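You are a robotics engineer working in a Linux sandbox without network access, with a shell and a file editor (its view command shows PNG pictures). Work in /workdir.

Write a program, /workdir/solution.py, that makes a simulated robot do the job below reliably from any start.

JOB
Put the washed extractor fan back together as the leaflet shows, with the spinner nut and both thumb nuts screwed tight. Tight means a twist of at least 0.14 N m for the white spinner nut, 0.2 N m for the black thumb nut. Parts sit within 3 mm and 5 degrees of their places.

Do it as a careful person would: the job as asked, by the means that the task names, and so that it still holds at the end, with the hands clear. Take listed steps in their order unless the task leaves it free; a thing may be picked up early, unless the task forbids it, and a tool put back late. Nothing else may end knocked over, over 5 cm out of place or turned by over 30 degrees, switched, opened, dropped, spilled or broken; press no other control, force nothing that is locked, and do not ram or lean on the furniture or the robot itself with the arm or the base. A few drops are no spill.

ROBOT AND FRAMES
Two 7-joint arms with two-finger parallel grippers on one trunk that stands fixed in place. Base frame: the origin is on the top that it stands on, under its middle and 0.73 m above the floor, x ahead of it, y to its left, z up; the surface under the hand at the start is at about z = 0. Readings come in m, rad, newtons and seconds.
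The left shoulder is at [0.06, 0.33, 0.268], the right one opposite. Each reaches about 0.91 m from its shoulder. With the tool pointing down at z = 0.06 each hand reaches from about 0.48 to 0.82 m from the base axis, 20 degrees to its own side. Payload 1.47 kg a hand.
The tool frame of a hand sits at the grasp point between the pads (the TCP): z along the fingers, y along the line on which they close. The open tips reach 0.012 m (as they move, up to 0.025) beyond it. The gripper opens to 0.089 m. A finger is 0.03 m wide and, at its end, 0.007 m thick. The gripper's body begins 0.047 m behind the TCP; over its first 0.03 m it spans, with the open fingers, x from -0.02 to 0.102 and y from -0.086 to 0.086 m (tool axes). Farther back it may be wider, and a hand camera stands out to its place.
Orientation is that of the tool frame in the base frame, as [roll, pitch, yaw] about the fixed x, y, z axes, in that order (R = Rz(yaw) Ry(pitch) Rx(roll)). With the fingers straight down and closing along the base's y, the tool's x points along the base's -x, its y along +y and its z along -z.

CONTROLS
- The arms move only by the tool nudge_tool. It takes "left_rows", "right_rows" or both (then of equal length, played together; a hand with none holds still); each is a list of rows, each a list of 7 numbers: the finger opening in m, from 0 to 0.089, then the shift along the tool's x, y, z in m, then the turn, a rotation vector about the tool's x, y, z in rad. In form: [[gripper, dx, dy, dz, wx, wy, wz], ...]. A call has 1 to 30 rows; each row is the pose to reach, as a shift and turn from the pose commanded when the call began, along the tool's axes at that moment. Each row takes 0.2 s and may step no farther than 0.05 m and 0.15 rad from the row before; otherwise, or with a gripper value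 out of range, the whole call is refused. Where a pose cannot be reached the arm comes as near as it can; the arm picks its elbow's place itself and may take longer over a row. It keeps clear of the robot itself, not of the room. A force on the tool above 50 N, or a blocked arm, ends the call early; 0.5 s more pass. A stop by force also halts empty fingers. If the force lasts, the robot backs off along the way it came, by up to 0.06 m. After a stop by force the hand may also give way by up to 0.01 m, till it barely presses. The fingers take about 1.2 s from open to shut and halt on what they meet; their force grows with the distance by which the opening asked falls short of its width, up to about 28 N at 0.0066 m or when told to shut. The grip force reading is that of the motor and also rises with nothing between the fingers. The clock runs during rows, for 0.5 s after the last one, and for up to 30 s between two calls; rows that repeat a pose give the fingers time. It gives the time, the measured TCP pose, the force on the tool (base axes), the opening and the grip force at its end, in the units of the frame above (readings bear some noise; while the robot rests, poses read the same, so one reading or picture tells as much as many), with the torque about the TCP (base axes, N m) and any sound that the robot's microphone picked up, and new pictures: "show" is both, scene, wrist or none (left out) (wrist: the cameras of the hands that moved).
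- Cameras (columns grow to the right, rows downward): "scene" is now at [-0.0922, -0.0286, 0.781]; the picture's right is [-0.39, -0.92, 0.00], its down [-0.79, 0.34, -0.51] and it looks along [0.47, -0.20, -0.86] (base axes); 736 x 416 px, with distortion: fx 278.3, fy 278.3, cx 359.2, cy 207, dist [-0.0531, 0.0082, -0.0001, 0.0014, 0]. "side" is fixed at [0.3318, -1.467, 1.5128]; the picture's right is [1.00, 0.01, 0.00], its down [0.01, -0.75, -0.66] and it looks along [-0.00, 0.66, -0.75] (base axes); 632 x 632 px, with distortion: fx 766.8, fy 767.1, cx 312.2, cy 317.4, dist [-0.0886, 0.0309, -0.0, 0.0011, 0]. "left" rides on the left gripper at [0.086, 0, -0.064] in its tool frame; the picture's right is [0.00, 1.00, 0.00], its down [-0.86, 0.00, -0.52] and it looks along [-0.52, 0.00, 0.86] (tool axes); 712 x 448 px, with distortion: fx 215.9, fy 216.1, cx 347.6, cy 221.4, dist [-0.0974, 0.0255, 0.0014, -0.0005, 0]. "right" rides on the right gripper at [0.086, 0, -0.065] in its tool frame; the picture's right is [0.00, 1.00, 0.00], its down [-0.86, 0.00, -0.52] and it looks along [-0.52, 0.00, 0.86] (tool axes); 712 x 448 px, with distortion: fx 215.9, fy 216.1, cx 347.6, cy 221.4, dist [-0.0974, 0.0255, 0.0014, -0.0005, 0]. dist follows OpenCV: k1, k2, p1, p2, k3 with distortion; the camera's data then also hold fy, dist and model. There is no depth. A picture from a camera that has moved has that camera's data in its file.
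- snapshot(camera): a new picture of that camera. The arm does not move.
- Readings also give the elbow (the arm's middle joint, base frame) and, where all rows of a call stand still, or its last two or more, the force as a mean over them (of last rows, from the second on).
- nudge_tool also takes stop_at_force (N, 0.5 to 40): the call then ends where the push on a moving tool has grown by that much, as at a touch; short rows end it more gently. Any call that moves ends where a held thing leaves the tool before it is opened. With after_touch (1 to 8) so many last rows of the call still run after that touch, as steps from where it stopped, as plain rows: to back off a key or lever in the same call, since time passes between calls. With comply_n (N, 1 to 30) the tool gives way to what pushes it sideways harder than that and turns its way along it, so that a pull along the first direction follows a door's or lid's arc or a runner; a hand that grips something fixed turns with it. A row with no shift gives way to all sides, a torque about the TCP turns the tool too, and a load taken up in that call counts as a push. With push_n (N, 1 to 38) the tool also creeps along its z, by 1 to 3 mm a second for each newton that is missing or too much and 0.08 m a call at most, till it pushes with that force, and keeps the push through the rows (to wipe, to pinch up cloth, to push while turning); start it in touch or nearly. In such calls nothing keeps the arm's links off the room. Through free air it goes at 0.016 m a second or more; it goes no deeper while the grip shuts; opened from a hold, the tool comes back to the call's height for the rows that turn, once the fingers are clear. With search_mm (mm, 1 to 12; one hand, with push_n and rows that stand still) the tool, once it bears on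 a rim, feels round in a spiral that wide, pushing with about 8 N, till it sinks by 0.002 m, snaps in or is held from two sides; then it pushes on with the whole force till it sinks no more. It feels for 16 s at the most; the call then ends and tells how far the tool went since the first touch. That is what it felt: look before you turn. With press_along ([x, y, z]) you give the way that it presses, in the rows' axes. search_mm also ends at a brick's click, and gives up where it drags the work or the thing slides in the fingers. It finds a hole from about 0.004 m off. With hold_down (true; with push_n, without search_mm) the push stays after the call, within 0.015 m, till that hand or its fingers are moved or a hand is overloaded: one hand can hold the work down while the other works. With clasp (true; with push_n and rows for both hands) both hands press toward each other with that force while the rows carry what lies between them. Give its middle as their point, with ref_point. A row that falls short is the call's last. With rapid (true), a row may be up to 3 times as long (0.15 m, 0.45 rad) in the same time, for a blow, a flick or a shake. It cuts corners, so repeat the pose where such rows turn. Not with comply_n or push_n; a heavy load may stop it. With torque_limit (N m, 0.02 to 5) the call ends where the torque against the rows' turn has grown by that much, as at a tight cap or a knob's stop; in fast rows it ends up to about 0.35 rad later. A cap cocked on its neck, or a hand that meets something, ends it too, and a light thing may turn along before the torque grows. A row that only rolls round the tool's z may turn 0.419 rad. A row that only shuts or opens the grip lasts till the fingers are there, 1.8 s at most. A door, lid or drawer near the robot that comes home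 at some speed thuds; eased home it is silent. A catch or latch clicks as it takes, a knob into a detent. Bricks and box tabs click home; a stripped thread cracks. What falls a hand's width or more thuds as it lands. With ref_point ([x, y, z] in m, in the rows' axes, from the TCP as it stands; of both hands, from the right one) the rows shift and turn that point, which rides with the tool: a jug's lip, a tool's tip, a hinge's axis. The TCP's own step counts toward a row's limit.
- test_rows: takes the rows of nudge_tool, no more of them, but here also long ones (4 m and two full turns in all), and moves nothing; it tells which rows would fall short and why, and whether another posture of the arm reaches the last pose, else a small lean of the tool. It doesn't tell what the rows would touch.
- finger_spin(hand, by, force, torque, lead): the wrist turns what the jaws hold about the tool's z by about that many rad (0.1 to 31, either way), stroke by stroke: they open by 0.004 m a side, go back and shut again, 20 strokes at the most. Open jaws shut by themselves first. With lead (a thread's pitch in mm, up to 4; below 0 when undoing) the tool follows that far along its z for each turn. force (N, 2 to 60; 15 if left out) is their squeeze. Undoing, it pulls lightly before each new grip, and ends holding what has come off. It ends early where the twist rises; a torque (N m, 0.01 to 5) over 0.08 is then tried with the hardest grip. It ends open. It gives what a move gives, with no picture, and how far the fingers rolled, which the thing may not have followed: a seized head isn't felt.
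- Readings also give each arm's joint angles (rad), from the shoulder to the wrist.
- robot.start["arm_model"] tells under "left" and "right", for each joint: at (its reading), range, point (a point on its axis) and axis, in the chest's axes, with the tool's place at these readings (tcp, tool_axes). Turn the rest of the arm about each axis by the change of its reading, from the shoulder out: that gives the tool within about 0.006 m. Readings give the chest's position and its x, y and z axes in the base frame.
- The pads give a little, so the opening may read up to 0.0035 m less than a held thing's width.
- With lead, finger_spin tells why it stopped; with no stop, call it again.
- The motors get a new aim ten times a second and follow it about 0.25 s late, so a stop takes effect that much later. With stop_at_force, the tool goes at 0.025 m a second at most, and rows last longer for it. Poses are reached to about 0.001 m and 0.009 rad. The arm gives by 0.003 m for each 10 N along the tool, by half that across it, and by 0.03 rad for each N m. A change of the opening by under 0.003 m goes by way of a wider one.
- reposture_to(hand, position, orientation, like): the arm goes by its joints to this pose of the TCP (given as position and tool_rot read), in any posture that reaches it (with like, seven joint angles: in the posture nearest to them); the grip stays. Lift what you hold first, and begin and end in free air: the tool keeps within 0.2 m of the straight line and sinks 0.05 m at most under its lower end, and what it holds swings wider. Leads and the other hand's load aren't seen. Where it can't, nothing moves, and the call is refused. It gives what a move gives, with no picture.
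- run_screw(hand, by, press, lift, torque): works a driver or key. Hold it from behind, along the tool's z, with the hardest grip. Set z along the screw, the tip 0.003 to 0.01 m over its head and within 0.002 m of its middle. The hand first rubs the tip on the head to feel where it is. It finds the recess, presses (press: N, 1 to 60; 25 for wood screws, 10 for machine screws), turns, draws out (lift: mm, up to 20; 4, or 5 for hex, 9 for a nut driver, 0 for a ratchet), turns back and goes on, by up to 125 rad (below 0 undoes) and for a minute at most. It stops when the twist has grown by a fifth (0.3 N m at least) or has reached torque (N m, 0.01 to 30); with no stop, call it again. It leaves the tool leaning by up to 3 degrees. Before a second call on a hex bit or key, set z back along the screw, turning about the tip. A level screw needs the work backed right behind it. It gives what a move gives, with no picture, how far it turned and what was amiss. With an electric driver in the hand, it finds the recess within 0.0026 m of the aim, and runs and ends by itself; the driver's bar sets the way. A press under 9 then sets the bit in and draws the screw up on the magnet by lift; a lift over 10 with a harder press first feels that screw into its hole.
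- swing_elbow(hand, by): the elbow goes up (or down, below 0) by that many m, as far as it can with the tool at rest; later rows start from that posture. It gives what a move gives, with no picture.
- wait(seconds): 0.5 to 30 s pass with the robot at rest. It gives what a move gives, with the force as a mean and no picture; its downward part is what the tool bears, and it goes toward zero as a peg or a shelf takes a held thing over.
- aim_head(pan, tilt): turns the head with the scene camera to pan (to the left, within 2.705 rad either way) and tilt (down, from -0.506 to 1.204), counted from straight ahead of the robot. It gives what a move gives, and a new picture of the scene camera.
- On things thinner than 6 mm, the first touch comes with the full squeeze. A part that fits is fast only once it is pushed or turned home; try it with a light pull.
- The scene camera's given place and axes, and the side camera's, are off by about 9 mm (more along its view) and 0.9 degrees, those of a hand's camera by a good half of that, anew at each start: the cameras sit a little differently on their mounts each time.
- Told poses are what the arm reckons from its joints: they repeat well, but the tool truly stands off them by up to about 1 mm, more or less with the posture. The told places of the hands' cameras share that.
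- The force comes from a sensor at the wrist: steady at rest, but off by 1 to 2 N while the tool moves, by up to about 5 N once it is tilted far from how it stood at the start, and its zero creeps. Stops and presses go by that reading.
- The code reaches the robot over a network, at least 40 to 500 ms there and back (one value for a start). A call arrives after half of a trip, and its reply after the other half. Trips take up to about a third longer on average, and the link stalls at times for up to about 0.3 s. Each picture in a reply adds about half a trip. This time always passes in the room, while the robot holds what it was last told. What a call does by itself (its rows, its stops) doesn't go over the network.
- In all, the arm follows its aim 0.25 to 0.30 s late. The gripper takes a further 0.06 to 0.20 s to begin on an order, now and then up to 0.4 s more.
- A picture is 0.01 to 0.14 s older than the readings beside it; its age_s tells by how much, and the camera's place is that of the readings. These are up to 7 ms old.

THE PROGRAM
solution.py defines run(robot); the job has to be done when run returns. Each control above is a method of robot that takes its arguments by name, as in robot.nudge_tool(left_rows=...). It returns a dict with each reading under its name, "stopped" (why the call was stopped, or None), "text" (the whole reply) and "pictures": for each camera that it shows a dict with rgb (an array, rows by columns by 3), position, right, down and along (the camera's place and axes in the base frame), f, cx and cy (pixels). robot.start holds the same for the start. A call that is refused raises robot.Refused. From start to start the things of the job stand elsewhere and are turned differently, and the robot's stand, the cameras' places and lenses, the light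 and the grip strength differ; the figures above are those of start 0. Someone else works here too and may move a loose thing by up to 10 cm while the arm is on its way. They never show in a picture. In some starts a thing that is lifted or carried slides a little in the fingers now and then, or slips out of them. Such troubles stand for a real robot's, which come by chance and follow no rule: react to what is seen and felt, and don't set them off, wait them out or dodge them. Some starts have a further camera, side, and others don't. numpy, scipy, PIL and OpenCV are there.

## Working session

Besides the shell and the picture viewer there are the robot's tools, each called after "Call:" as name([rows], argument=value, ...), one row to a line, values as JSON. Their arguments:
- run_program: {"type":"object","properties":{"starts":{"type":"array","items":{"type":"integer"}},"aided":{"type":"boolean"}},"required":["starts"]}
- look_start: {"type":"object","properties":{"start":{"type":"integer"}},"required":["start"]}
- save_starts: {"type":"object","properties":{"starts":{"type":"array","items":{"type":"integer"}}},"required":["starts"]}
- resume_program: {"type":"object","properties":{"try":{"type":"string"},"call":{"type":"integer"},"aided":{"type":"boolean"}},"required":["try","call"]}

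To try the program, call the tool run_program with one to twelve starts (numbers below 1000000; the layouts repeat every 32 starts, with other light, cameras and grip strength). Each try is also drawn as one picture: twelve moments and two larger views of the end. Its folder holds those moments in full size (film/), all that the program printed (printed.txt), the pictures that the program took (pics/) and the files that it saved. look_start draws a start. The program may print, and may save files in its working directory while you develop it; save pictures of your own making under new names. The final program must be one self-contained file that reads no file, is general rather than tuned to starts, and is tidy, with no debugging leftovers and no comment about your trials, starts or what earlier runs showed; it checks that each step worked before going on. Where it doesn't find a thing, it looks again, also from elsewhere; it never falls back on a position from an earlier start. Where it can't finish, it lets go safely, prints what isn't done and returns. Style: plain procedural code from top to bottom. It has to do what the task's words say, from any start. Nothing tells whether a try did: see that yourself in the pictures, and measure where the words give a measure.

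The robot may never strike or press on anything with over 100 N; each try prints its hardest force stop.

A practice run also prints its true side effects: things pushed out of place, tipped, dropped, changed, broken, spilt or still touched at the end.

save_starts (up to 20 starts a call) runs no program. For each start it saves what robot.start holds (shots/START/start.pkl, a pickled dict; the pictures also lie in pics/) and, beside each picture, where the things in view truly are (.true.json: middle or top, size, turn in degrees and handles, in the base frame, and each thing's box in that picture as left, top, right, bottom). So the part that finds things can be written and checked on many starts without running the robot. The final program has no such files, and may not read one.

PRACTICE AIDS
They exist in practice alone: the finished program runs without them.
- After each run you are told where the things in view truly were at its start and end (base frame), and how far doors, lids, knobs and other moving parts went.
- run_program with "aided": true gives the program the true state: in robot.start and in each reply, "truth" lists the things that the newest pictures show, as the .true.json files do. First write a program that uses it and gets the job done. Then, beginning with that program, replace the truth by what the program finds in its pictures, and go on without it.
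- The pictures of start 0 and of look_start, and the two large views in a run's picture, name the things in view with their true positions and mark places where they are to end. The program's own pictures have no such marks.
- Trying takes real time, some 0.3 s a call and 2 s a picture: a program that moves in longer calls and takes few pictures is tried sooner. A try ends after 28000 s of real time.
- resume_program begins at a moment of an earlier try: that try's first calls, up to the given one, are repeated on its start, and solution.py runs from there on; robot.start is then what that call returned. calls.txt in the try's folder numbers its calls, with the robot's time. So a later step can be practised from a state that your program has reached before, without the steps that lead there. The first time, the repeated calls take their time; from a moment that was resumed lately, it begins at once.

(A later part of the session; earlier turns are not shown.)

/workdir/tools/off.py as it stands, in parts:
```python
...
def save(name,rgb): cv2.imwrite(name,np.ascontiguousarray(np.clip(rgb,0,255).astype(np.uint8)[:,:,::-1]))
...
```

Call:
run_program(starts=[3008,3010,3011,3012,3013,3014,3015,3016,3018,3021,3022,3025], aided=false)

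```text
start 3008: the program ran to its end; ended at 1338 s after 708 calls; force stops 0; side effects: none; picture: runs/044_start3008/film.png
truly, at the start (base frame, m): extractor fan frame middle [0.301, -0.201, 0.057], turned -90.0 degrees; black shaft collar middle [0.156, -0.462, 0.006], turned -16.0 degrees; blue propeller middle [0.266, -0.415, 0.017], turned -90.0 degrees; orange oil trap middle [0.376, -0.384, 0.019], turned 82.0 degrees; white front panel middle [0.308, 0.054, 0.015], turned -90.0 degrees; cream louvre slat middle [0.202, -0.59, 0.014], turned -90.0 degrees; cream louvre slat middle [0.224, -0.59, 0.014], turned -90.0 degrees; cream louvre slat middle [0.246, -0.59, 0.014], turned -90.0 degrees; cream louvre slat middle [0.268, -0.59, 0.014], turned -90.0 degrees; cream louvre slat middle [0.29, -0.59, 0.014], turned -90.0 degrees; cream louvre slat middle [0.312, -0.59, 0.014], turned -90.0 degrees; cream louvre slat middle [0.334, -0.59, 0.014], turned -90.0 degrees; silver clamp bar middle [0.308, 0.259, 0.02], turned -90.0 degrees; silver clamp bar middle [0.308, 0.203, 0.02], turned -90.0 degrees; white spinner nut middle [0.526, -0.532, 0.01], turned -6.0 degrees; black thumb nut middle [0.399, -0.516, 0.012], turned 44.0 degrees
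truly, at the end (base frame, m): extractor fan frame middle [0.302, -0.203, 0.057], turned -89.0 degrees; black shaft collar middle [0.323, -0.202, 0.034], turned -115.0 degrees; blue propeller middle [0.322, -0.201, 0.053], turned 67.0 degrees; orange oil trap middle [0.19, -0.203, 0.059], turned -90.0 degrees; white front panel middle [0.324, -0.203, 0.095], turned -89.0 degrees; cream louvre slat middle [0.323, -0.204, 0.099], turned -89.0 degrees; cream louvre slat middle [0.389, -0.201, 0.099], turned -89.0 degrees; cream louvre slat middle [0.258, -0.204, 0.099], turned -89.0 degrees; cream louvre slat middle [0.367, -0.202, 0.099], turned -89.0 degrees; cream louvre slat middle [0.345, -0.203, 0.099], turned -89.0 degrees; cream louvre slat middle [0.302, -0.203, 0.099], turned -89.0 degrees; cream louvre slat middle [0.28, -0.204, 0.099], turned -89.0 degrees; silver clamp bar middle [0.322, -0.106, 0.105], turned -89.0 degrees; silver clamp bar middle [0.325, -0.3, 0.105], turned -89.0 degrees; white spinner nut middle [0.323, -0.202, 0.077], turned 124.0 degrees; black thumb nut middle [0.324, -0.3, 0.11], turned 109.0 degrees
the slat slipped out of the fingers; trying again
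the thumb nut is no longer where it was; trying again
The fan is put together and its three nuts are tight.

start 3010: the program ran to its end; ended at 1373 s after 679 calls; force stops 0; side effects: none; picture: runs/044_start3010/film.png
truly, at the start (base frame, m): extractor fan frame middle [0.307, -0.2, 0.057], turned -90.0 degrees; black shaft collar middle [0.363, -0.389, 0.01], turned -96.0 degrees; blue propeller middle [0.266, -0.415, 0.017], turned -90.0 degrees; orange oil trap middle [0.39, -0.637, 0.019], turned 178.0 degrees; white front panel middle [0.298, 0.059, 0.015], turned -92.0 degrees; cream louvre slat middle [0.202, -0.59, 0.014], turned -90.0 degrees; cream louvre slat middle [0.224, -0.59, 0.014], turned -90.0 degrees; cream louvre slat middle [0.246, -0.59, 0.014], turned -90.0 degrees; cream louvre slat middle [0.268, -0.59, 0.014], turned -90.0 degrees; cream louvre slat middle [0.29, -0.59, 0.014], turned -90.0 degrees; cream louvre slat middle [0.312, -0.59, 0.014], turned -90.0 degrees; cream louvre slat middle [0.334, -0.59, 0.014], turned -90.0 degrees; silver clamp bar middle [0.306, 0.264, 0.02], turned -92.0 degrees; silver clamp bar middle [0.304, 0.208, 0.02], turned -92.0 degrees; white spinner nut middle [0.129, -0.532, 0.01], turned -108.0 degrees; black thumb nut middle [0.385, -0.442, 0.012], turned -47.0 degrees
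truly, at the end (base frame, m): extractor fan frame middle [0.306, -0.199, 0.057], turned -89.0 degrees; blue propeller middle [0.325, -0.198, 0.053], turned 75.0 degrees; orange oil trap middle [0.195, -0.201, 0.059], turned -89.0 degrees; white front panel middle [0.328, -0.198, 0.095], turned -89.0 degrees; cream louvre slat middle [0.372, -0.198, 0.099], turned -89.0 degrees; cream louvre slat middle [0.327, -0.199, 0.099], turned -89.0 degrees; cream louvre slat middle [0.306, -0.198, 0.099], turned -89.0 degrees; cream louvre slat middle [0.393, -0.197, 0.099], turned -89.0 degrees; cream louvre slat middle [0.349, -0.197, 0.099], turned -88.0 degrees; cream louvre slat middle [0.284, -0.199, 0.099], turned -89.0 degrees; cream louvre slat middle [0.261, -0.2, 0.099], turned -89.0 degrees; silver clamp bar middle [0.326, -0.1, 0.105], turned -89.0 degrees; silver clamp bar middle [0.33, -0.296, 0.105], turned -89.0 degrees; white spinner nut middle [0.328, -0.199, 0.077], turned 121.0 degrees; black thumb nut middle [0.329, -0.297, 0.11], turned 57.0 degrees; black thumb nut middle [0.326, -0.101, 0.11], turned 69.0 degrees
the collar is no longer where it was; trying again
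The fan is put together and its three nuts are tight.

start 3011: the program ran to its end; ended at 1236 s after 656 calls; force stops 0; side effects: none; picture: runs/044_start3011/film.png
truly, at the start (base frame, m): extractor fan frame middle [0.307, -0.2, 0.057], turned -90.0 degrees; black shaft collar middle [0.403, -0.37, 0.01], turned -90.0 degrees; blue propeller middle [0.266, -0.415, 0.017], turned -90.0 degrees; orange oil trap middle [0.404, -0.585, 0.019], turned -111.0 degrees; white front panel middle [0.308, 0.054, 0.015], turned -90.0 degrees; cream louvre slat middle [0.202, -0.59, 0.014], turned -90.0 degrees; cream louvre slat middle [0.224, -0.59, 0.014], turned -90.0 degrees; cream louvre slat middle [0.246, -0.59, 0.014], turned -90.0 degrees; cream louvre slat middle [0.268, -0.59, 0.014], turned -90.0 degrees; cream louvre slat middle [0.29, -0.59, 0.014], turned -90.0 degrees; cream louvre slat middle [0.312, -0.59, 0.014], turned -90.0 degrees; cream louvre slat middle [0.334, -0.59, 0.014], turned -90.0 degrees; silver clamp bar middle [0.308, 0.259, 0.02], turned -90.0 degrees; silver clamp bar middle [0.308, 0.203, 0.02], turned -90.0 degrees; white spinner nut middle [0.403, -0.425, 0.014], turned -90.0 degrees; black thumb nut middle [0.498, -0.537, 0.008], turned 79.0 degrees
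truly, at the end (base frame, m): extractor fan frame middle [0.307, -0.199, 0.057], turned -90.0 degrees; black shaft collar middle [0.329, -0.2, 0.034], turned 3.0 degrees; blue propeller middle [0.328, -0.197, 0.053], turned 6.0 degrees; orange oil trap middle [0.196, -0.199, 0.059], turned 90.0 degrees; white front panel middle [0.33, -0.199, 0.095], turned -90.0 degrees; cream louvre slat middle [0.396, -0.199, 0.099], turned -90.0 degrees; cream louvre slat middle [0.352, -0.199, 0.099], turned -90.0 degrees; cream louvre slat middle [0.286, -0.198, 0.099], turned -90.0 degrees; cream louvre slat middle [0.374, -0.2, 0.099], turned -90.0 degrees; cream louvre slat middle [0.308, -0.2, 0.099], turned -90.0 degrees; cream louvre slat middle [0.329, -0.199, 0.099], turned -90.0 degrees; cream louvre slat middle [0.264, -0.198, 0.099], turned -90.0 degrees; silver clamp bar middle [0.329, -0.296, 0.105], turned -90.0 degrees; silver clamp bar middle [0.33, -0.101, 0.105], turned -90.0 degrees; white spinner nut middle [0.329, -0.199, 0.077], turned -46.0 degrees; black thumb nut middle [0.328, -0.297, 0.11], turned -147.0 degrees
the slat does not go into its place; trying again
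The fan is put together and its three nuts are tight.

start 3012: the program ran to its end; ended at 1383 s after 641 calls; force stops 0; side effects: none; picture: runs/044_start3012/film.png
truly, at the start (base frame, m): extractor fan frame middle [0.307, -0.2, 0.057], turned -90.0 degrees; black shaft collar middle [0.368, -0.4, 0.01], turned 61.0 degrees; blue propeller middle [0.266, -0.415, 0.017], turned -90.0 degrees; orange oil trap middle [0.389, -0.626, 0.019], turned -143.0 degrees; white front panel middle [0.308, 0.054, 0.015], turned -90.0 degrees; cream louvre slat middle [0.202, -0.59, 0.014], turned -90.0 degrees; cream louvre slat middle [0.224, -0.59, 0.014], turned -90.0 degrees; cream louvre slat middle [0.246, -0.59, 0.014], turned -90.0 degrees; cream louvre slat middle [0.268, -0.59, 0.014], turned -90.0 degrees; cream louvre slat middle [0.29, -0.59, 0.014], turned -90.0 degrees; cream louvre slat middle [0.312, -0.59, 0.014], turned -90.0 degrees; cream louvre slat middle [0.334, -0.59, 0.014], turned -90.0 degrees; silver clamp bar middle [0.308, 0.259, 0.02], turned -90.0 degrees; silver clamp bar middle [0.308, 0.203, 0.02], turned -90.0 degrees; white spinner nut middle [0.511, -0.614, 0.01], turned 158.0 degrees; black thumb nut middle [0.461, -0.547, 0.008], turned -158.0 degrees
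truly, at the end (base frame, m): extractor fan frame middle [0.307, -0.2, 0.057], turned -90.0 degrees; blue propeller middle [0.329, -0.197, 0.053], turned 1.0 degrees; orange oil trap middle [0.195, -0.199, 0.059], turned -91.0 degrees; white front panel middle [0.328, -0.2, 0.095], turned -90.0 degrees; cream louvre slat middle [0.328, -0.2, 0.099], turned -90.0 degrees; cream louvre slat middle [0.351, -0.201, 0.099], turned -90.0 degrees; cream louvre slat middle [0.307, -0.2, 0.099], turned -90.0 degrees; cream louvre slat middle [0.372, -0.2, 0.099], turned -90.0 degrees; cream louvre slat middle [0.394, -0.201, 0.099], turned -90.0 degrees; cream louvre slat middle [0.285, -0.2, 0.099], turned -90.0 degrees; cream louvre slat middle [0.263, -0.2, 0.099], turned -91.0 degrees; silver clamp bar middle [0.328, -0.299, 0.105], turned -91.0 degrees; silver clamp bar middle [0.328, -0.103, 0.105], turned -90.0 degrees; white spinner nut middle [0.328, -0.2, 0.077], turned -155.0 degrees; black thumb nut middle [0.329, -0.102, 0.11], turned 53.0 degrees; black thumb nut middle [0.328, -0.298, 0.11], turned 90.0 degrees
the oil trap is no longer where it was; trying again
The fan is put together and its three nuts are tight.

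start 3013: the program ran to its end; ended at 1350 s after 662 calls; force stops 0; side effects: none; picture: runs/044_start3013/film.png
truly, at the start (base frame, m): extractor fan frame middle [0.307, -0.2, 0.057], turned -90.0 degrees; black shaft collar middle [0.132, -0.458, 0.006], turned -4.0 degrees; blue propeller middle [0.266, -0.415, 0.017], turned -90.0 degrees; orange oil trap middle [0.405, -0.625, 0.019], turned -90.0 degrees; white front panel middle [0.308, 0.054, 0.015], turned -90.0 degrees; cream louvre slat middle [0.202, -0.59, 0.014], turned -90.0 degrees; cream louvre slat middle [0.224, -0.59, 0.014], turned -90.0 degrees; cream louvre slat middle [0.246, -0.59, 0.014], turned -90.0 degrees; cream louvre slat middle [0.268, -0.59, 0.014], turned -90.0 degrees; cream louvre slat middle [0.29, -0.59, 0.014], turned -90.0 degrees; cream louvre slat middle [0.312, -0.59, 0.014], turned -90.0 degrees; cream louvre slat middle [0.334, -0.59, 0.014], turned -90.0 degrees; silver clamp bar middle [0.308, 0.259, 0.02], turned -90.0 degrees; silver clamp bar middle [0.308, 0.203, 0.02], turned -90.0 degrees; white spinner nut middle [0.39, -0.422, 0.014], turned 93.0 degrees; black thumb nut middle [0.51, -0.595, 0.008], turned -51.0 degrees
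truly, at the end (base frame, m): extractor fan frame middle [0.306, -0.2, 0.057], turned -90.0 degrees; black shaft collar middle [0.329, -0.199, 0.034], turned 10.0 degrees; blue propeller middle [0.328, -0.197, 0.053], turned -1.0 degrees; orange oil trap middle [0.196, -0.2, 0.059], turned 91.0 degrees; white front panel middle [0.328, -0.199, 0.095], turned -89.0 degrees; cream louvre slat middle [0.372, -0.199, 0.099], turned -89.0 degrees; cream louvre slat middle [0.284, -0.2, 0.099], turned -89.0 degrees; cream louvre slat middle [0.306, -0.2, 0.098], turned -89.0 degrees; cream louvre slat middle [0.394, -0.198, 0.099], turned -89.0 degrees; cream louvre slat middle [0.35, -0.199, 0.099], turned -89.0 degrees; cream louvre slat middle [0.262, -0.2, 0.099], turned -89.0 degrees; cream louvre slat middle [0.328, -0.199, 0.099], turned -89.0 degrees; silver clamp bar middle [0.33, -0.298, 0.105], turned -89.0 degrees; silver clamp bar middle [0.326, -0.101, 0.105], turned -89.0 degrees; white spinner nut middle [0.328, -0.199, 0.077], turned -128.0 degrees; black thumb nut middle [0.329, -0.297, 0.11], turned 81.0 degrees
The fan is put together and its three nuts are tight.

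start 3014: the program ran to its end; ended at 1316 s after 728 calls; force stops 0; side effects: none; picture: runs/044_start3014/film.png
truly, at the start (base frame, m): extractor fan frame middle [0.307, -0.2, 0.057], turned -90.0 degrees; black shaft collar middle [0.386, -0.48, 0.01], turned -167.0 degrees; blue propeller middle [0.266, -0.415, 0.017], turned -90.0 degrees; orange oil trap middle [0.526, -0.562, 0.015], turned 101.0 degrees; white front panel middle [0.303, 0.059, 0.015], turned -91.0 degrees; cream louvre slat middle [0.202, -0.59, 0.014], turned -90.0 degrees; cream louvre slat middle [0.224, -0.59, 0.014], turned -90.0 degrees; cream louvre slat middle [0.246, -0.59, 0.014], turned -90.0 degrees; cream louvre slat middle [0.268, -0.59, 0.014], turned -90.0 degrees; cream louvre slat middle [0.29, -0.59, 0.014], turned -90.0 degrees; cream louvre slat middle [0.312, -0.59, 0.014], turned -90.0 degrees; cream louvre slat middle [0.334, -0.59, 0.014], turned -90.0 degrees; silver clamp bar middle [0.307, 0.264, 0.02], turned -91.0 degrees; silver clamp bar middle [0.306, 0.208, 0.02], turned -91.0 degrees; white spinner nut middle [0.133, -0.523, 0.01], turned -15.0 degrees; black thumb nut middle [0.118, -0.224, 0.008], turned -134.0 degrees
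truly, at the end (base frame, m): extractor fan frame middle [0.308, -0.2, 0.057], turned -90.0 degrees; black shaft collar middle [0.33, -0.2, 0.034], turned -65.0 degrees; blue propeller middle [0.327, -0.199, 0.053], turned 73.0 degrees; orange oil trap middle [0.197, -0.199, 0.059], turned -90.0 degrees; white front panel middle [0.329, -0.2, 0.095], turned -90.0 degrees; cream louvre slat middle [0.286, -0.201, 0.099], turned -90.0 degrees; cream louvre slat middle [0.395, -0.2, 0.099], turned -90.0 degrees; cream louvre slat middle [0.373, -0.201, 0.099], turned -90.0 degrees; cream louvre slat middle [0.352, -0.2, 0.099], turned -90.0 degrees; cream louvre slat middle [0.33, -0.2, 0.099], turned -90.0 degrees; cream louvre slat middle [0.264, -0.201, 0.099], turned -90.0 degrees; cream louvre slat middle [0.308, -0.2, 0.099], turned -90.0 degrees; silver clamp bar middle [0.328, -0.103, 0.105], turned -90.0 degrees; silver clamp bar middle [0.33, -0.298, 0.105], turned -89.0 degrees; white spinner nut middle [0.329, -0.2, 0.077], turned -142.0 degrees; black thumb nut middle [0.329, -0.298, 0.11], turned -146.0 degrees
the propeller is no longer where it was; trying again
the slat slipped out of the fingers; trying again
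The fan is put together and its three nuts are tight.

start 3015: the program ran to its end; ended at 1437 s after 666 calls; force stops 0; side effects: none; picture: runs/044_start3015/film.png
truly, at the start (base frame, m): extractor fan frame middle [0.357, -0.2, 0.057], turned -90.0 degrees; black shaft collar middle [0.453, -0.571, 0.01], turned 124.0 degrees; blue propeller middle [0.316, -0.415, 0.017], turned -90.0 degrees; orange oil trap middle [0.541, -0.645, 0.015], turned -154.0 degrees; white front panel middle [0.358, 0.054, 0.015], turned -90.0 degrees; cream louvre slat middle [0.252, -0.59, 0.014], turned -90.0 degrees; cream louvre slat middle [0.274, -0.59, 0.014], turned -90.0 degrees; cream louvre slat middle [0.296, -0.59, 0.014], turned -90.0 degrees; cream louvre slat middle [0.318, -0.59, 0.014], turned -90.0 degrees; cream louvre slat middle [0.34, -0.59, 0.014], turned -90.0 degrees; cream louvre slat middle [0.362, -0.59, 0.014], turned -90.0 degrees; cream louvre slat middle [0.384, -0.59, 0.014], turned -90.0 degrees; silver clamp bar middle [0.358, 0.259, 0.02], turned -90.0 degrees; silver clamp bar middle [0.249, 0.204, 0.021], turned -89.0 degrees; white spinner nut middle [0.442, -0.438, 0.014], turned -128.0 degrees; black thumb nut middle [0.564, -0.509, 0.008], turned -99.0 degrees
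truly, at the end (base frame, m): extractor fan frame middle [0.356, -0.201, 0.057], turned -91.0 degrees; black shaft collar middle [0.378, -0.202, 0.034], turned 123.0 degrees; blue propeller middle [0.376, -0.2, 0.053], turned 73.0 degrees; orange oil trap middle [0.246, -0.199, 0.059], turned -91.0 degrees; white front panel middle [0.378, -0.202, 0.095], turned -91.0 degrees; cream louvre slat middle [0.422, -0.202, 0.099], turned -91.0 degrees; cream louvre slat middle [0.356, -0.202, 0.099], turned -91.0 degrees; cream louvre slat middle [0.4, -0.202, 0.099], turned -91.0 degrees; cream louvre slat middle [0.379, -0.201, 0.099], turned -91.0 degrees; cream louvre slat middle [0.444, -0.203, 0.099], turned -91.0 degrees; cream louvre slat middle [0.334, -0.201, 0.099], turned -91.0 degrees; cream louvre slat middle [0.312, -0.201, 0.099], turned -91.0 degrees; silver clamp bar middle [0.377, -0.3, 0.105], turned -91.0 degrees; silver clamp bar middle [0.38, -0.104, 0.105], turned -91.0 degrees; white spinner nut middle [0.378, -0.201, 0.077], turned -65.0 degrees; black thumb nut middle [0.379, -0.103, 0.11], turned 17.0 degrees
The fan is put together and its three nuts are tight.

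start 3016: the program ran to its end; ended at 1182 s after 652 calls; force stops 0; side effects: none; picture: runs/044_start3016/film.png
truly, at the start (base frame, m): extractor fan frame middle [0.357, 0.05, 0.057], turned -90.0 degrees; black shaft collar middle [0.417, -0.4, 0.01], turned -14.0 degrees; blue propeller middle [0.316, -0.165, 0.017], turned -90.0 degrees; orange oil trap middle [0.562, -0.367, 0.015], turned -91.0 degrees; white front panel middle [0.358, 0.304, 0.015], turned -90.0 degrees; cream louvre slat middle [0.252, -0.34, 0.014], turned -90.0 degrees; cream louvre slat middle [0.274, -0.34, 0.014], turned -90.0 degrees; cream louvre slat middle [0.296, -0.34, 0.014], turned -90.0 degrees; cream louvre slat middle [0.318, -0.34, 0.014], turned -90.0 degrees; cream louvre slat middle [0.34, -0.34, 0.014], turned -90.0 degrees; cream louvre slat middle [0.362, -0.34, 0.014], turned -90.0 degrees; cream louvre slat middle [0.384, -0.34, 0.014], turned -90.0 degrees; silver clamp bar middle [0.358, 0.509, 0.02], turned -90.0 degrees; silver clamp bar middle [0.358, 0.453, 0.02], turned -90.0 degrees; white spinner nut middle [0.18, -0.237, 0.01], turned 5.0 degrees; black thumb nut middle [0.463, -0.334, 0.012], turned -34.0 degrees
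truly, at the end (base frame, m): extractor fan frame middle [0.358, 0.05, 0.057], turned -90.0 degrees; black shaft collar middle [0.378, 0.05, 0.034], turned 95.0 degrees; blue propeller middle [0.382, 0.05, 0.053], turned -76.0 degrees; orange oil trap middle [0.247, 0.049, 0.059], turned 90.0 degrees; white front panel middle [0.38, 0.05, 0.095], turned -90.0 degrees; cream louvre slat middle [0.314, 0.05, 0.099], turned -90.0 degrees; cream louvre slat middle [0.402, 0.049, 0.099], turned -90.0 degrees; cream louvre slat middle [0.423, 0.05, 0.099], turned -90.0 degrees; cream louvre slat middle [0.357, 0.05, 0.099], turned -90.0 degrees; cream louvre slat middle [0.446, 0.05, 0.099], turned -90.0 degrees; cream louvre slat middle [0.336, 0.05, 0.099], turned -90.0 degrees; cream louvre slat middle [0.38, 0.05, 0.099], turned -90.0 degrees; silver clamp bar middle [0.38, 0.148, 0.105], turned -90.0 degrees; silver clamp bar middle [0.38, -0.048, 0.105], turned -90.0 degrees; white spinner nut middle [0.379, 0.05, 0.077], turned 48.0 degrees; black thumb nut middle [0.379, 0.148, 0.11], turned -13.0 degrees
The fan is put together and its three nuts are tight.

start 3018: the program ran to its end; ended at 1299 s after 668 calls; force stops 0; side effects: none; picture: runs/044_start3018/film.png
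truly, at the start (base frame, m): extractor fan frame middle [0.307, -0.2, 0.057], turned -90.0 degrees; black shaft collar middle [0.516, -0.592, 0.006], turned -144.0 degrees; blue propeller middle [0.266, -0.415, 0.017], turned -90.0 degrees; orange oil trap middle [0.405, -0.625, 0.019], turned -90.0 degrees; white front panel middle [0.308, 0.054, 0.015], turned -90.0 degrees; cream louvre slat middle [0.202, -0.59, 0.014], turned -90.0 degrees; cream louvre slat middle [0.224, -0.59, 0.014], turned -90.0 degrees; cream louvre slat middle [0.246, -0.59, 0.014], turned -90.0 degrees; cream louvre slat middle [0.268, -0.59, 0.014], turned -90.0 degrees; cream louvre slat middle [0.29, -0.59, 0.014], turned -90.0 degrees; cream louvre slat middle [0.312, -0.59, 0.014], turned -90.0 degrees; cream louvre slat middle [0.334, -0.59, 0.014], turned -90.0 degrees; silver clamp bar middle [0.308, 0.259, 0.02], turned -90.0 degrees; silver clamp bar middle [0.308, 0.203, 0.02], turned -90.0 degrees; white spinner nut middle [0.516, -0.513, 0.01], turned 140.0 degrees; black thumb nut middle [0.376, -0.497, 0.012], turned -2.0 degrees
truly, at the end (base frame, m): extractor fan frame middle [0.306, -0.201, 0.057], turned -91.0 degrees; black shaft collar middle [0.327, -0.201, 0.034], turned -56.0 degrees; blue propeller middle [0.33, -0.202, 0.053], turned -107.0 degrees; orange oil trap middle [0.195, -0.199, 0.059], turned 89.0 degrees; white front panel middle [0.327, -0.202, 0.095], turned -91.0 degrees; cream louvre slat middle [0.327, -0.202, 0.099], turned -91.0 degrees; cream louvre slat middle [0.305, -0.202, 0.099], turned -91.0 degrees; cream louvre slat middle [0.393, -0.203, 0.099], turned -91.0 degrees; cream louvre slat middle [0.349, -0.203, 0.099], turned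 -91.0 degrees; cream louvre slat middle [0.371, -0.203, 0.099], turned -91.0 degrees; cream louvre slat middle [0.283, -0.2, 0.099], turned -91.0 degrees; cream louvre slat middle [0.261, -0.201, 0.099], turned -91.0 degrees; silver clamp bar middle [0.328, -0.105, 0.105], turned -91.0 degrees; silver clamp bar middle [0.324, -0.301, 0.105], turned -91.0 degrees; white spinner nut middle [0.327, -0.202, 0.077], turned -95.0 degrees; black thumb nut middle [0.326, -0.3, 0.11], turned 101.0 degrees
the propeller is no longer where it was; trying again
the slat does not go into its place; trying again
the thumb nut has not caught its thread; trying again
The fan is put together and its three nuts are tight.

start 3021: the program ran to its end; ended at 1302 s after 656 calls; force stops 0; side effects: none; picture: runs/044_start3021/film.png
truly, at the start (base frame, m): extractor fan frame middle [0.307, -0.2, 0.057], turned -90.0 degrees; black shaft collar middle [0.385, -0.461, 0.01], turned 135.0 degrees; blue propeller middle [0.266, -0.415, 0.017], turned -90.0 degrees; orange oil trap middle [0.394, -0.625, 0.019], turned -33.0 degrees; white front panel middle [0.308, 0.054, 0.015], turned -90.0 degrees; cream louvre slat middle [0.202, -0.59, 0.014], turned -90.0 degrees; cream louvre slat middle [0.224, -0.59, 0.014], turned -90.0 degrees; cream louvre slat middle [0.246, -0.59, 0.014], turned -90.0 degrees; cream louvre slat middle [0.268, -0.59, 0.014], turned -90.0 degrees; cream louvre slat middle [0.29, -0.59, 0.014], turned -90.0 degrees; cream louvre slat middle [0.312, -0.59, 0.014], turned -90.0 degrees; cream louvre slat middle [0.334, -0.59, 0.014], turned -90.0 degrees; silver clamp bar middle [0.308, 0.259, 0.02], turned -90.0 degrees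; silver clamp bar middle [0.308, 0.203, 0.02], turned -90.0 degrees; white spinner nut middle [0.478, -0.53, 0.01], turned -42.0 degrees; black thumb nut middle [0.506, -0.602, 0.008], turned 47.0 degrees
truly, at the end (base frame, m): extractor fan frame middle [0.307, -0.2, 0.057], turned -90.0 degrees; black shaft collar middle [0.329, -0.199, 0.034], turned -150.0 degrees; blue propeller middle [0.33, -0.198, 0.053], turned -29.0 degrees; orange oil trap middle [0.196, -0.2, 0.059], turned 91.0 degrees; white front panel middle [0.33, -0.2, 0.095], turned -90.0 degrees; cream louvre slat middle [0.395, -0.2, 0.099], turned -90.0 degrees; cream louvre slat middle [0.286, -0.2, 0.099], turned -90.0 degrees; cream louvre slat middle [0.373, -0.2, 0.099], turned -90.0 degrees; cream louvre slat middle [0.352, -0.2, 0.099], turned -90.0 degrees; cream louvre slat middle [0.329, -0.199, 0.099], turned -89.0 degrees; cream louvre slat middle [0.308, -0.201, 0.099], turned -90.0 degrees; cream louvre slat middle [0.264, -0.201, 0.099], turned -90.0 degrees; silver clamp bar middle [0.328, -0.103, 0.105], turned -90.0 degrees; silver clamp bar middle [0.33, -0.299, 0.105], turned -90.0 degrees; white spinner nut middle [0.329, -0.2, 0.077], turned 7.0 degrees; black thumb nut middle [0.329, -0.298, 0.11], turned -145.0 degrees
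the thumb nut is no longer where it was; trying again
The fan is put together and its three nuts are tight.

start 3022: the program ran to its end; ended at 1383 s after 689 calls; force stops 0; side effects: none; picture: runs/044_start3022/film.png
truly, at the start (base frame, m): extractor fan frame middle [0.307, -0.2, 0.057], turned -90.0 degrees; black shaft collar middle [0.403, -0.37, 0.01], turned -90.0 degrees; blue propeller middle [0.266, -0.415, 0.017], turned -90.0 degrees; orange oil trap middle [0.405, -0.625, 0.019], turned -90.0 degrees; white front panel middle [0.303, 0.059, 0.015], turned -91.0 degrees; cream louvre slat middle [0.202, -0.59, 0.014], turned -90.0 degrees; cream louvre slat middle [0.224, -0.59, 0.014], turned -90.0 degrees; cream louvre slat middle [0.246, -0.59, 0.014], turned -90.0 degrees; cream louvre slat middle [0.268, -0.59, 0.014], turned -90.0 degrees; cream louvre slat middle [0.29, -0.59, 0.014], turned -90.0 degrees; cream louvre slat middle [0.312, -0.59, 0.014], turned -90.0 degrees; cream louvre slat middle [0.334, -0.59, 0.014], turned -90.0 degrees; silver clamp bar middle [0.306, 0.264, 0.02], turned -91.0 degrees; silver clamp bar middle [0.305, 0.208, 0.02], turned -91.0 degrees; white spinner nut middle [0.134, -0.396, 0.01], turned -145.0 degrees; black thumb nut middle [0.151, -0.492, 0.008], turned -63.0 degrees
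truly, at the end (base frame, m): extractor fan frame middle [0.306, -0.201, 0.057], turned -90.0 degrees; black shaft collar middle [0.328, -0.201, 0.034], turned 1.0 degrees; blue propeller middle [0.327, -0.199, 0.053], turned 2.0 degrees; orange oil trap middle [0.195, -0.201, 0.059], turned 91.0 degrees; white front panel middle [0.328, -0.201, 0.095], turned -89.0 degrees; cream louvre slat middle [0.35, -0.201, 0.099], turned -89.0 degrees; cream louvre slat middle [0.262, -0.202, 0.099], turned -89.0 degrees; cream louvre slat middle [0.328, -0.201, 0.099], turned -89.0 degrees; cream louvre slat middle [0.372, -0.201, 0.099], turned -89.0 degrees; cream louvre slat middle [0.394, -0.201, 0.099], turned -89.0 degrees; cream louvre slat middle [0.306, -0.202, 0.099], turned -89.0 degrees; cream louvre slat middle [0.283, -0.201, 0.099], turned -89.0 degrees; silver clamp bar middle [0.329, -0.299, 0.105], turned -89.0 degrees; silver clamp bar middle [0.326, -0.104, 0.105], turned -89.0 degrees; white spinner nut middle [0.327, -0.201, 0.077], turned -51.0 degrees; black thumb nut middle [0.326, -0.103, 0.11], turned -59.0 degrees
the slat slipped out of the fingers; trying again
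The fan is put together and its three nuts are tight.

start 3025: the program ran to its end; ended at 1271 s after 654 calls; force stops 0; side effects: none; picture: runs/044_start3025/film.png
truly, at the start (base frame, m): extractor fan frame middle [0.307, -0.2, 0.057], turned -90.0 degrees; black shaft collar middle [0.144, -0.224, 0.006], turned 3.0 degrees; blue propeller middle [0.266, -0.415, 0.017], turned -90.0 degrees; orange oil trap middle [0.13, -0.601, 0.015], turned 89.0 degrees; white front panel middle [0.308, 0.054, 0.015], turned -90.0 degrees; cream louvre slat middle [0.202, -0.59, 0.014], turned -90.0 degrees; cream louvre slat middle [0.224, -0.59, 0.014], turned -90.0 degrees; cream louvre slat middle [0.246, -0.59, 0.014], turned -90.0 degrees; cream louvre slat middle [0.268, -0.59, 0.014], turned -90.0 degrees; cream louvre slat middle [0.29, -0.59, 0.014], turned -90.0 degrees; cream louvre slat middle [0.312, -0.59, 0.014], turned -90.0 degrees; cream louvre slat middle [0.334, -0.59, 0.014], turned -90.0 degrees; silver clamp bar middle [0.308, 0.259, 0.02], turned -90.0 degrees; silver clamp bar middle [0.308, 0.203, 0.02], turned -90.0 degrees; white spinner nut middle [0.518, -0.532, 0.01], turned 173.0 degrees; black thumb nut middle [0.406, -0.653, 0.012], turned -124.0 degrees
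truly, at the end (base frame, m): extractor fan frame middle [0.308, -0.201, 0.057], turned -90.0 degrees; blue propeller middle [0.33, -0.198, 0.053], turned -13.0 degrees; orange oil trap middle [0.196, -0.2, 0.059], turned -90.0 degrees; white front panel middle [0.33, -0.2, 0.095], turned -90.0 degrees; cream louvre slat middle [0.374, -0.2, 0.099], turned -90.0 degrees; cream louvre slat middle [0.264, -0.201, 0.099], turned -90.0 degrees; cream louvre slat middle [0.33, -0.2, 0.099], turned -89.0 degrees; cream louvre slat middle [0.396, -0.2, 0.099], turned -90.0 degrees; cream louvre slat middle [0.286, -0.199, 0.099], turned -90.0 degrees; cream louvre slat middle [0.352, -0.2, 0.099], turned -90.0 degrees; cream louvre slat middle [0.308, -0.201, 0.099], turned -89.0 degrees; silver clamp bar middle [0.33, -0.102, 0.105], turned -90.0 degrees; silver clamp bar middle [0.33, -0.299, 0.105], turned -90.0 degrees; white spinner nut middle [0.329, -0.201, 0.077], turned -93.0 degrees; black thumb nut middle [0.329, -0.299, 0.11], turned -17.0 degrees; black thumb nut middle [0.329, -0.103, 0.11], turned -98.0 degrees
The fan is put together and its three nuts are tight.
```

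```bash
cd /workdir && cmp solution.py src_043/solution_tidy.py && ls runs/044_start3008 runs/044_start3008/film && ls runs/044_start3008/pics | tail -4 && python3 - <<'E'
import glob
from PIL import Image, ImageDraw
runs=sorted(glob.glob('runs/044_start*'))
W,H=500,412
sheet=Image.new('RGB',(W*4,H*3))
for i,r in enumerate(runs):
    f=sorted(glob.glob(r+'/film/11_*.png'))[0]
    im=Image.open(f).convert('RGB'); print(r,f,im.size)
    c=im.crop((230,90,430,255)).resize((W,H),Image.LANCZOS)
    ImageDraw.Draw(c).text((5,5),r[-4:],fill=(255,0,0))
    sheet.paste(c,(W*(i%4),H*(i//4)))
sheet.save('v/end044.png')
E
```

```text
runs/044_start3008:
calls.txt
film
film.png
pics
printed.txt
solution.py

runs/044_start3008/film:
00_0s.png
01_42s.png
02_88s.png
03_161s.png
04_228s.png
05_317s.png
06_462s.png
07_640s.png
08_835s.png
09_1033s.png
10_1208s.png
11_1338s.png
668_right.json
668_right.png
764_right.json
764_right.png
runs/044_start3008 runs/044_start3008/film/11_1338s.png (640, 400)
runs/044_start3010 runs/044_start3010/film/11_1373s.png (640, 400)
runs/044_start3011 runs/044_start3011/film/11_1236s.png (640, 400)
runs/044_start3012 runs/044_start3012/film/11_1383s.png (640, 400)
runs/044_start3013 runs/044_start3013/film/11_1350s.png (640, 400)
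runs/044_start3014 runs/044_start3014/film/11_1316s.png (640, 400)
runs/044_start3015 runs/044_start3015/film/11_1437s.png (640, 400)
runs/044_start3016 runs/044_start3016/film/11_1182s.png (640, 400)
runs/044_start3018 runs/044_start3018/film/11_1299s.png (640, 400)
runs/044_start3021 runs/044_start3021/film/11_1302s.png (640, 400)
runs/044_start3022 runs/044_start3022/film/11_1383s.png (640, 400)
runs/044_start3025 runs/044_start3025/film/11_1271s.png (640, 400)
```

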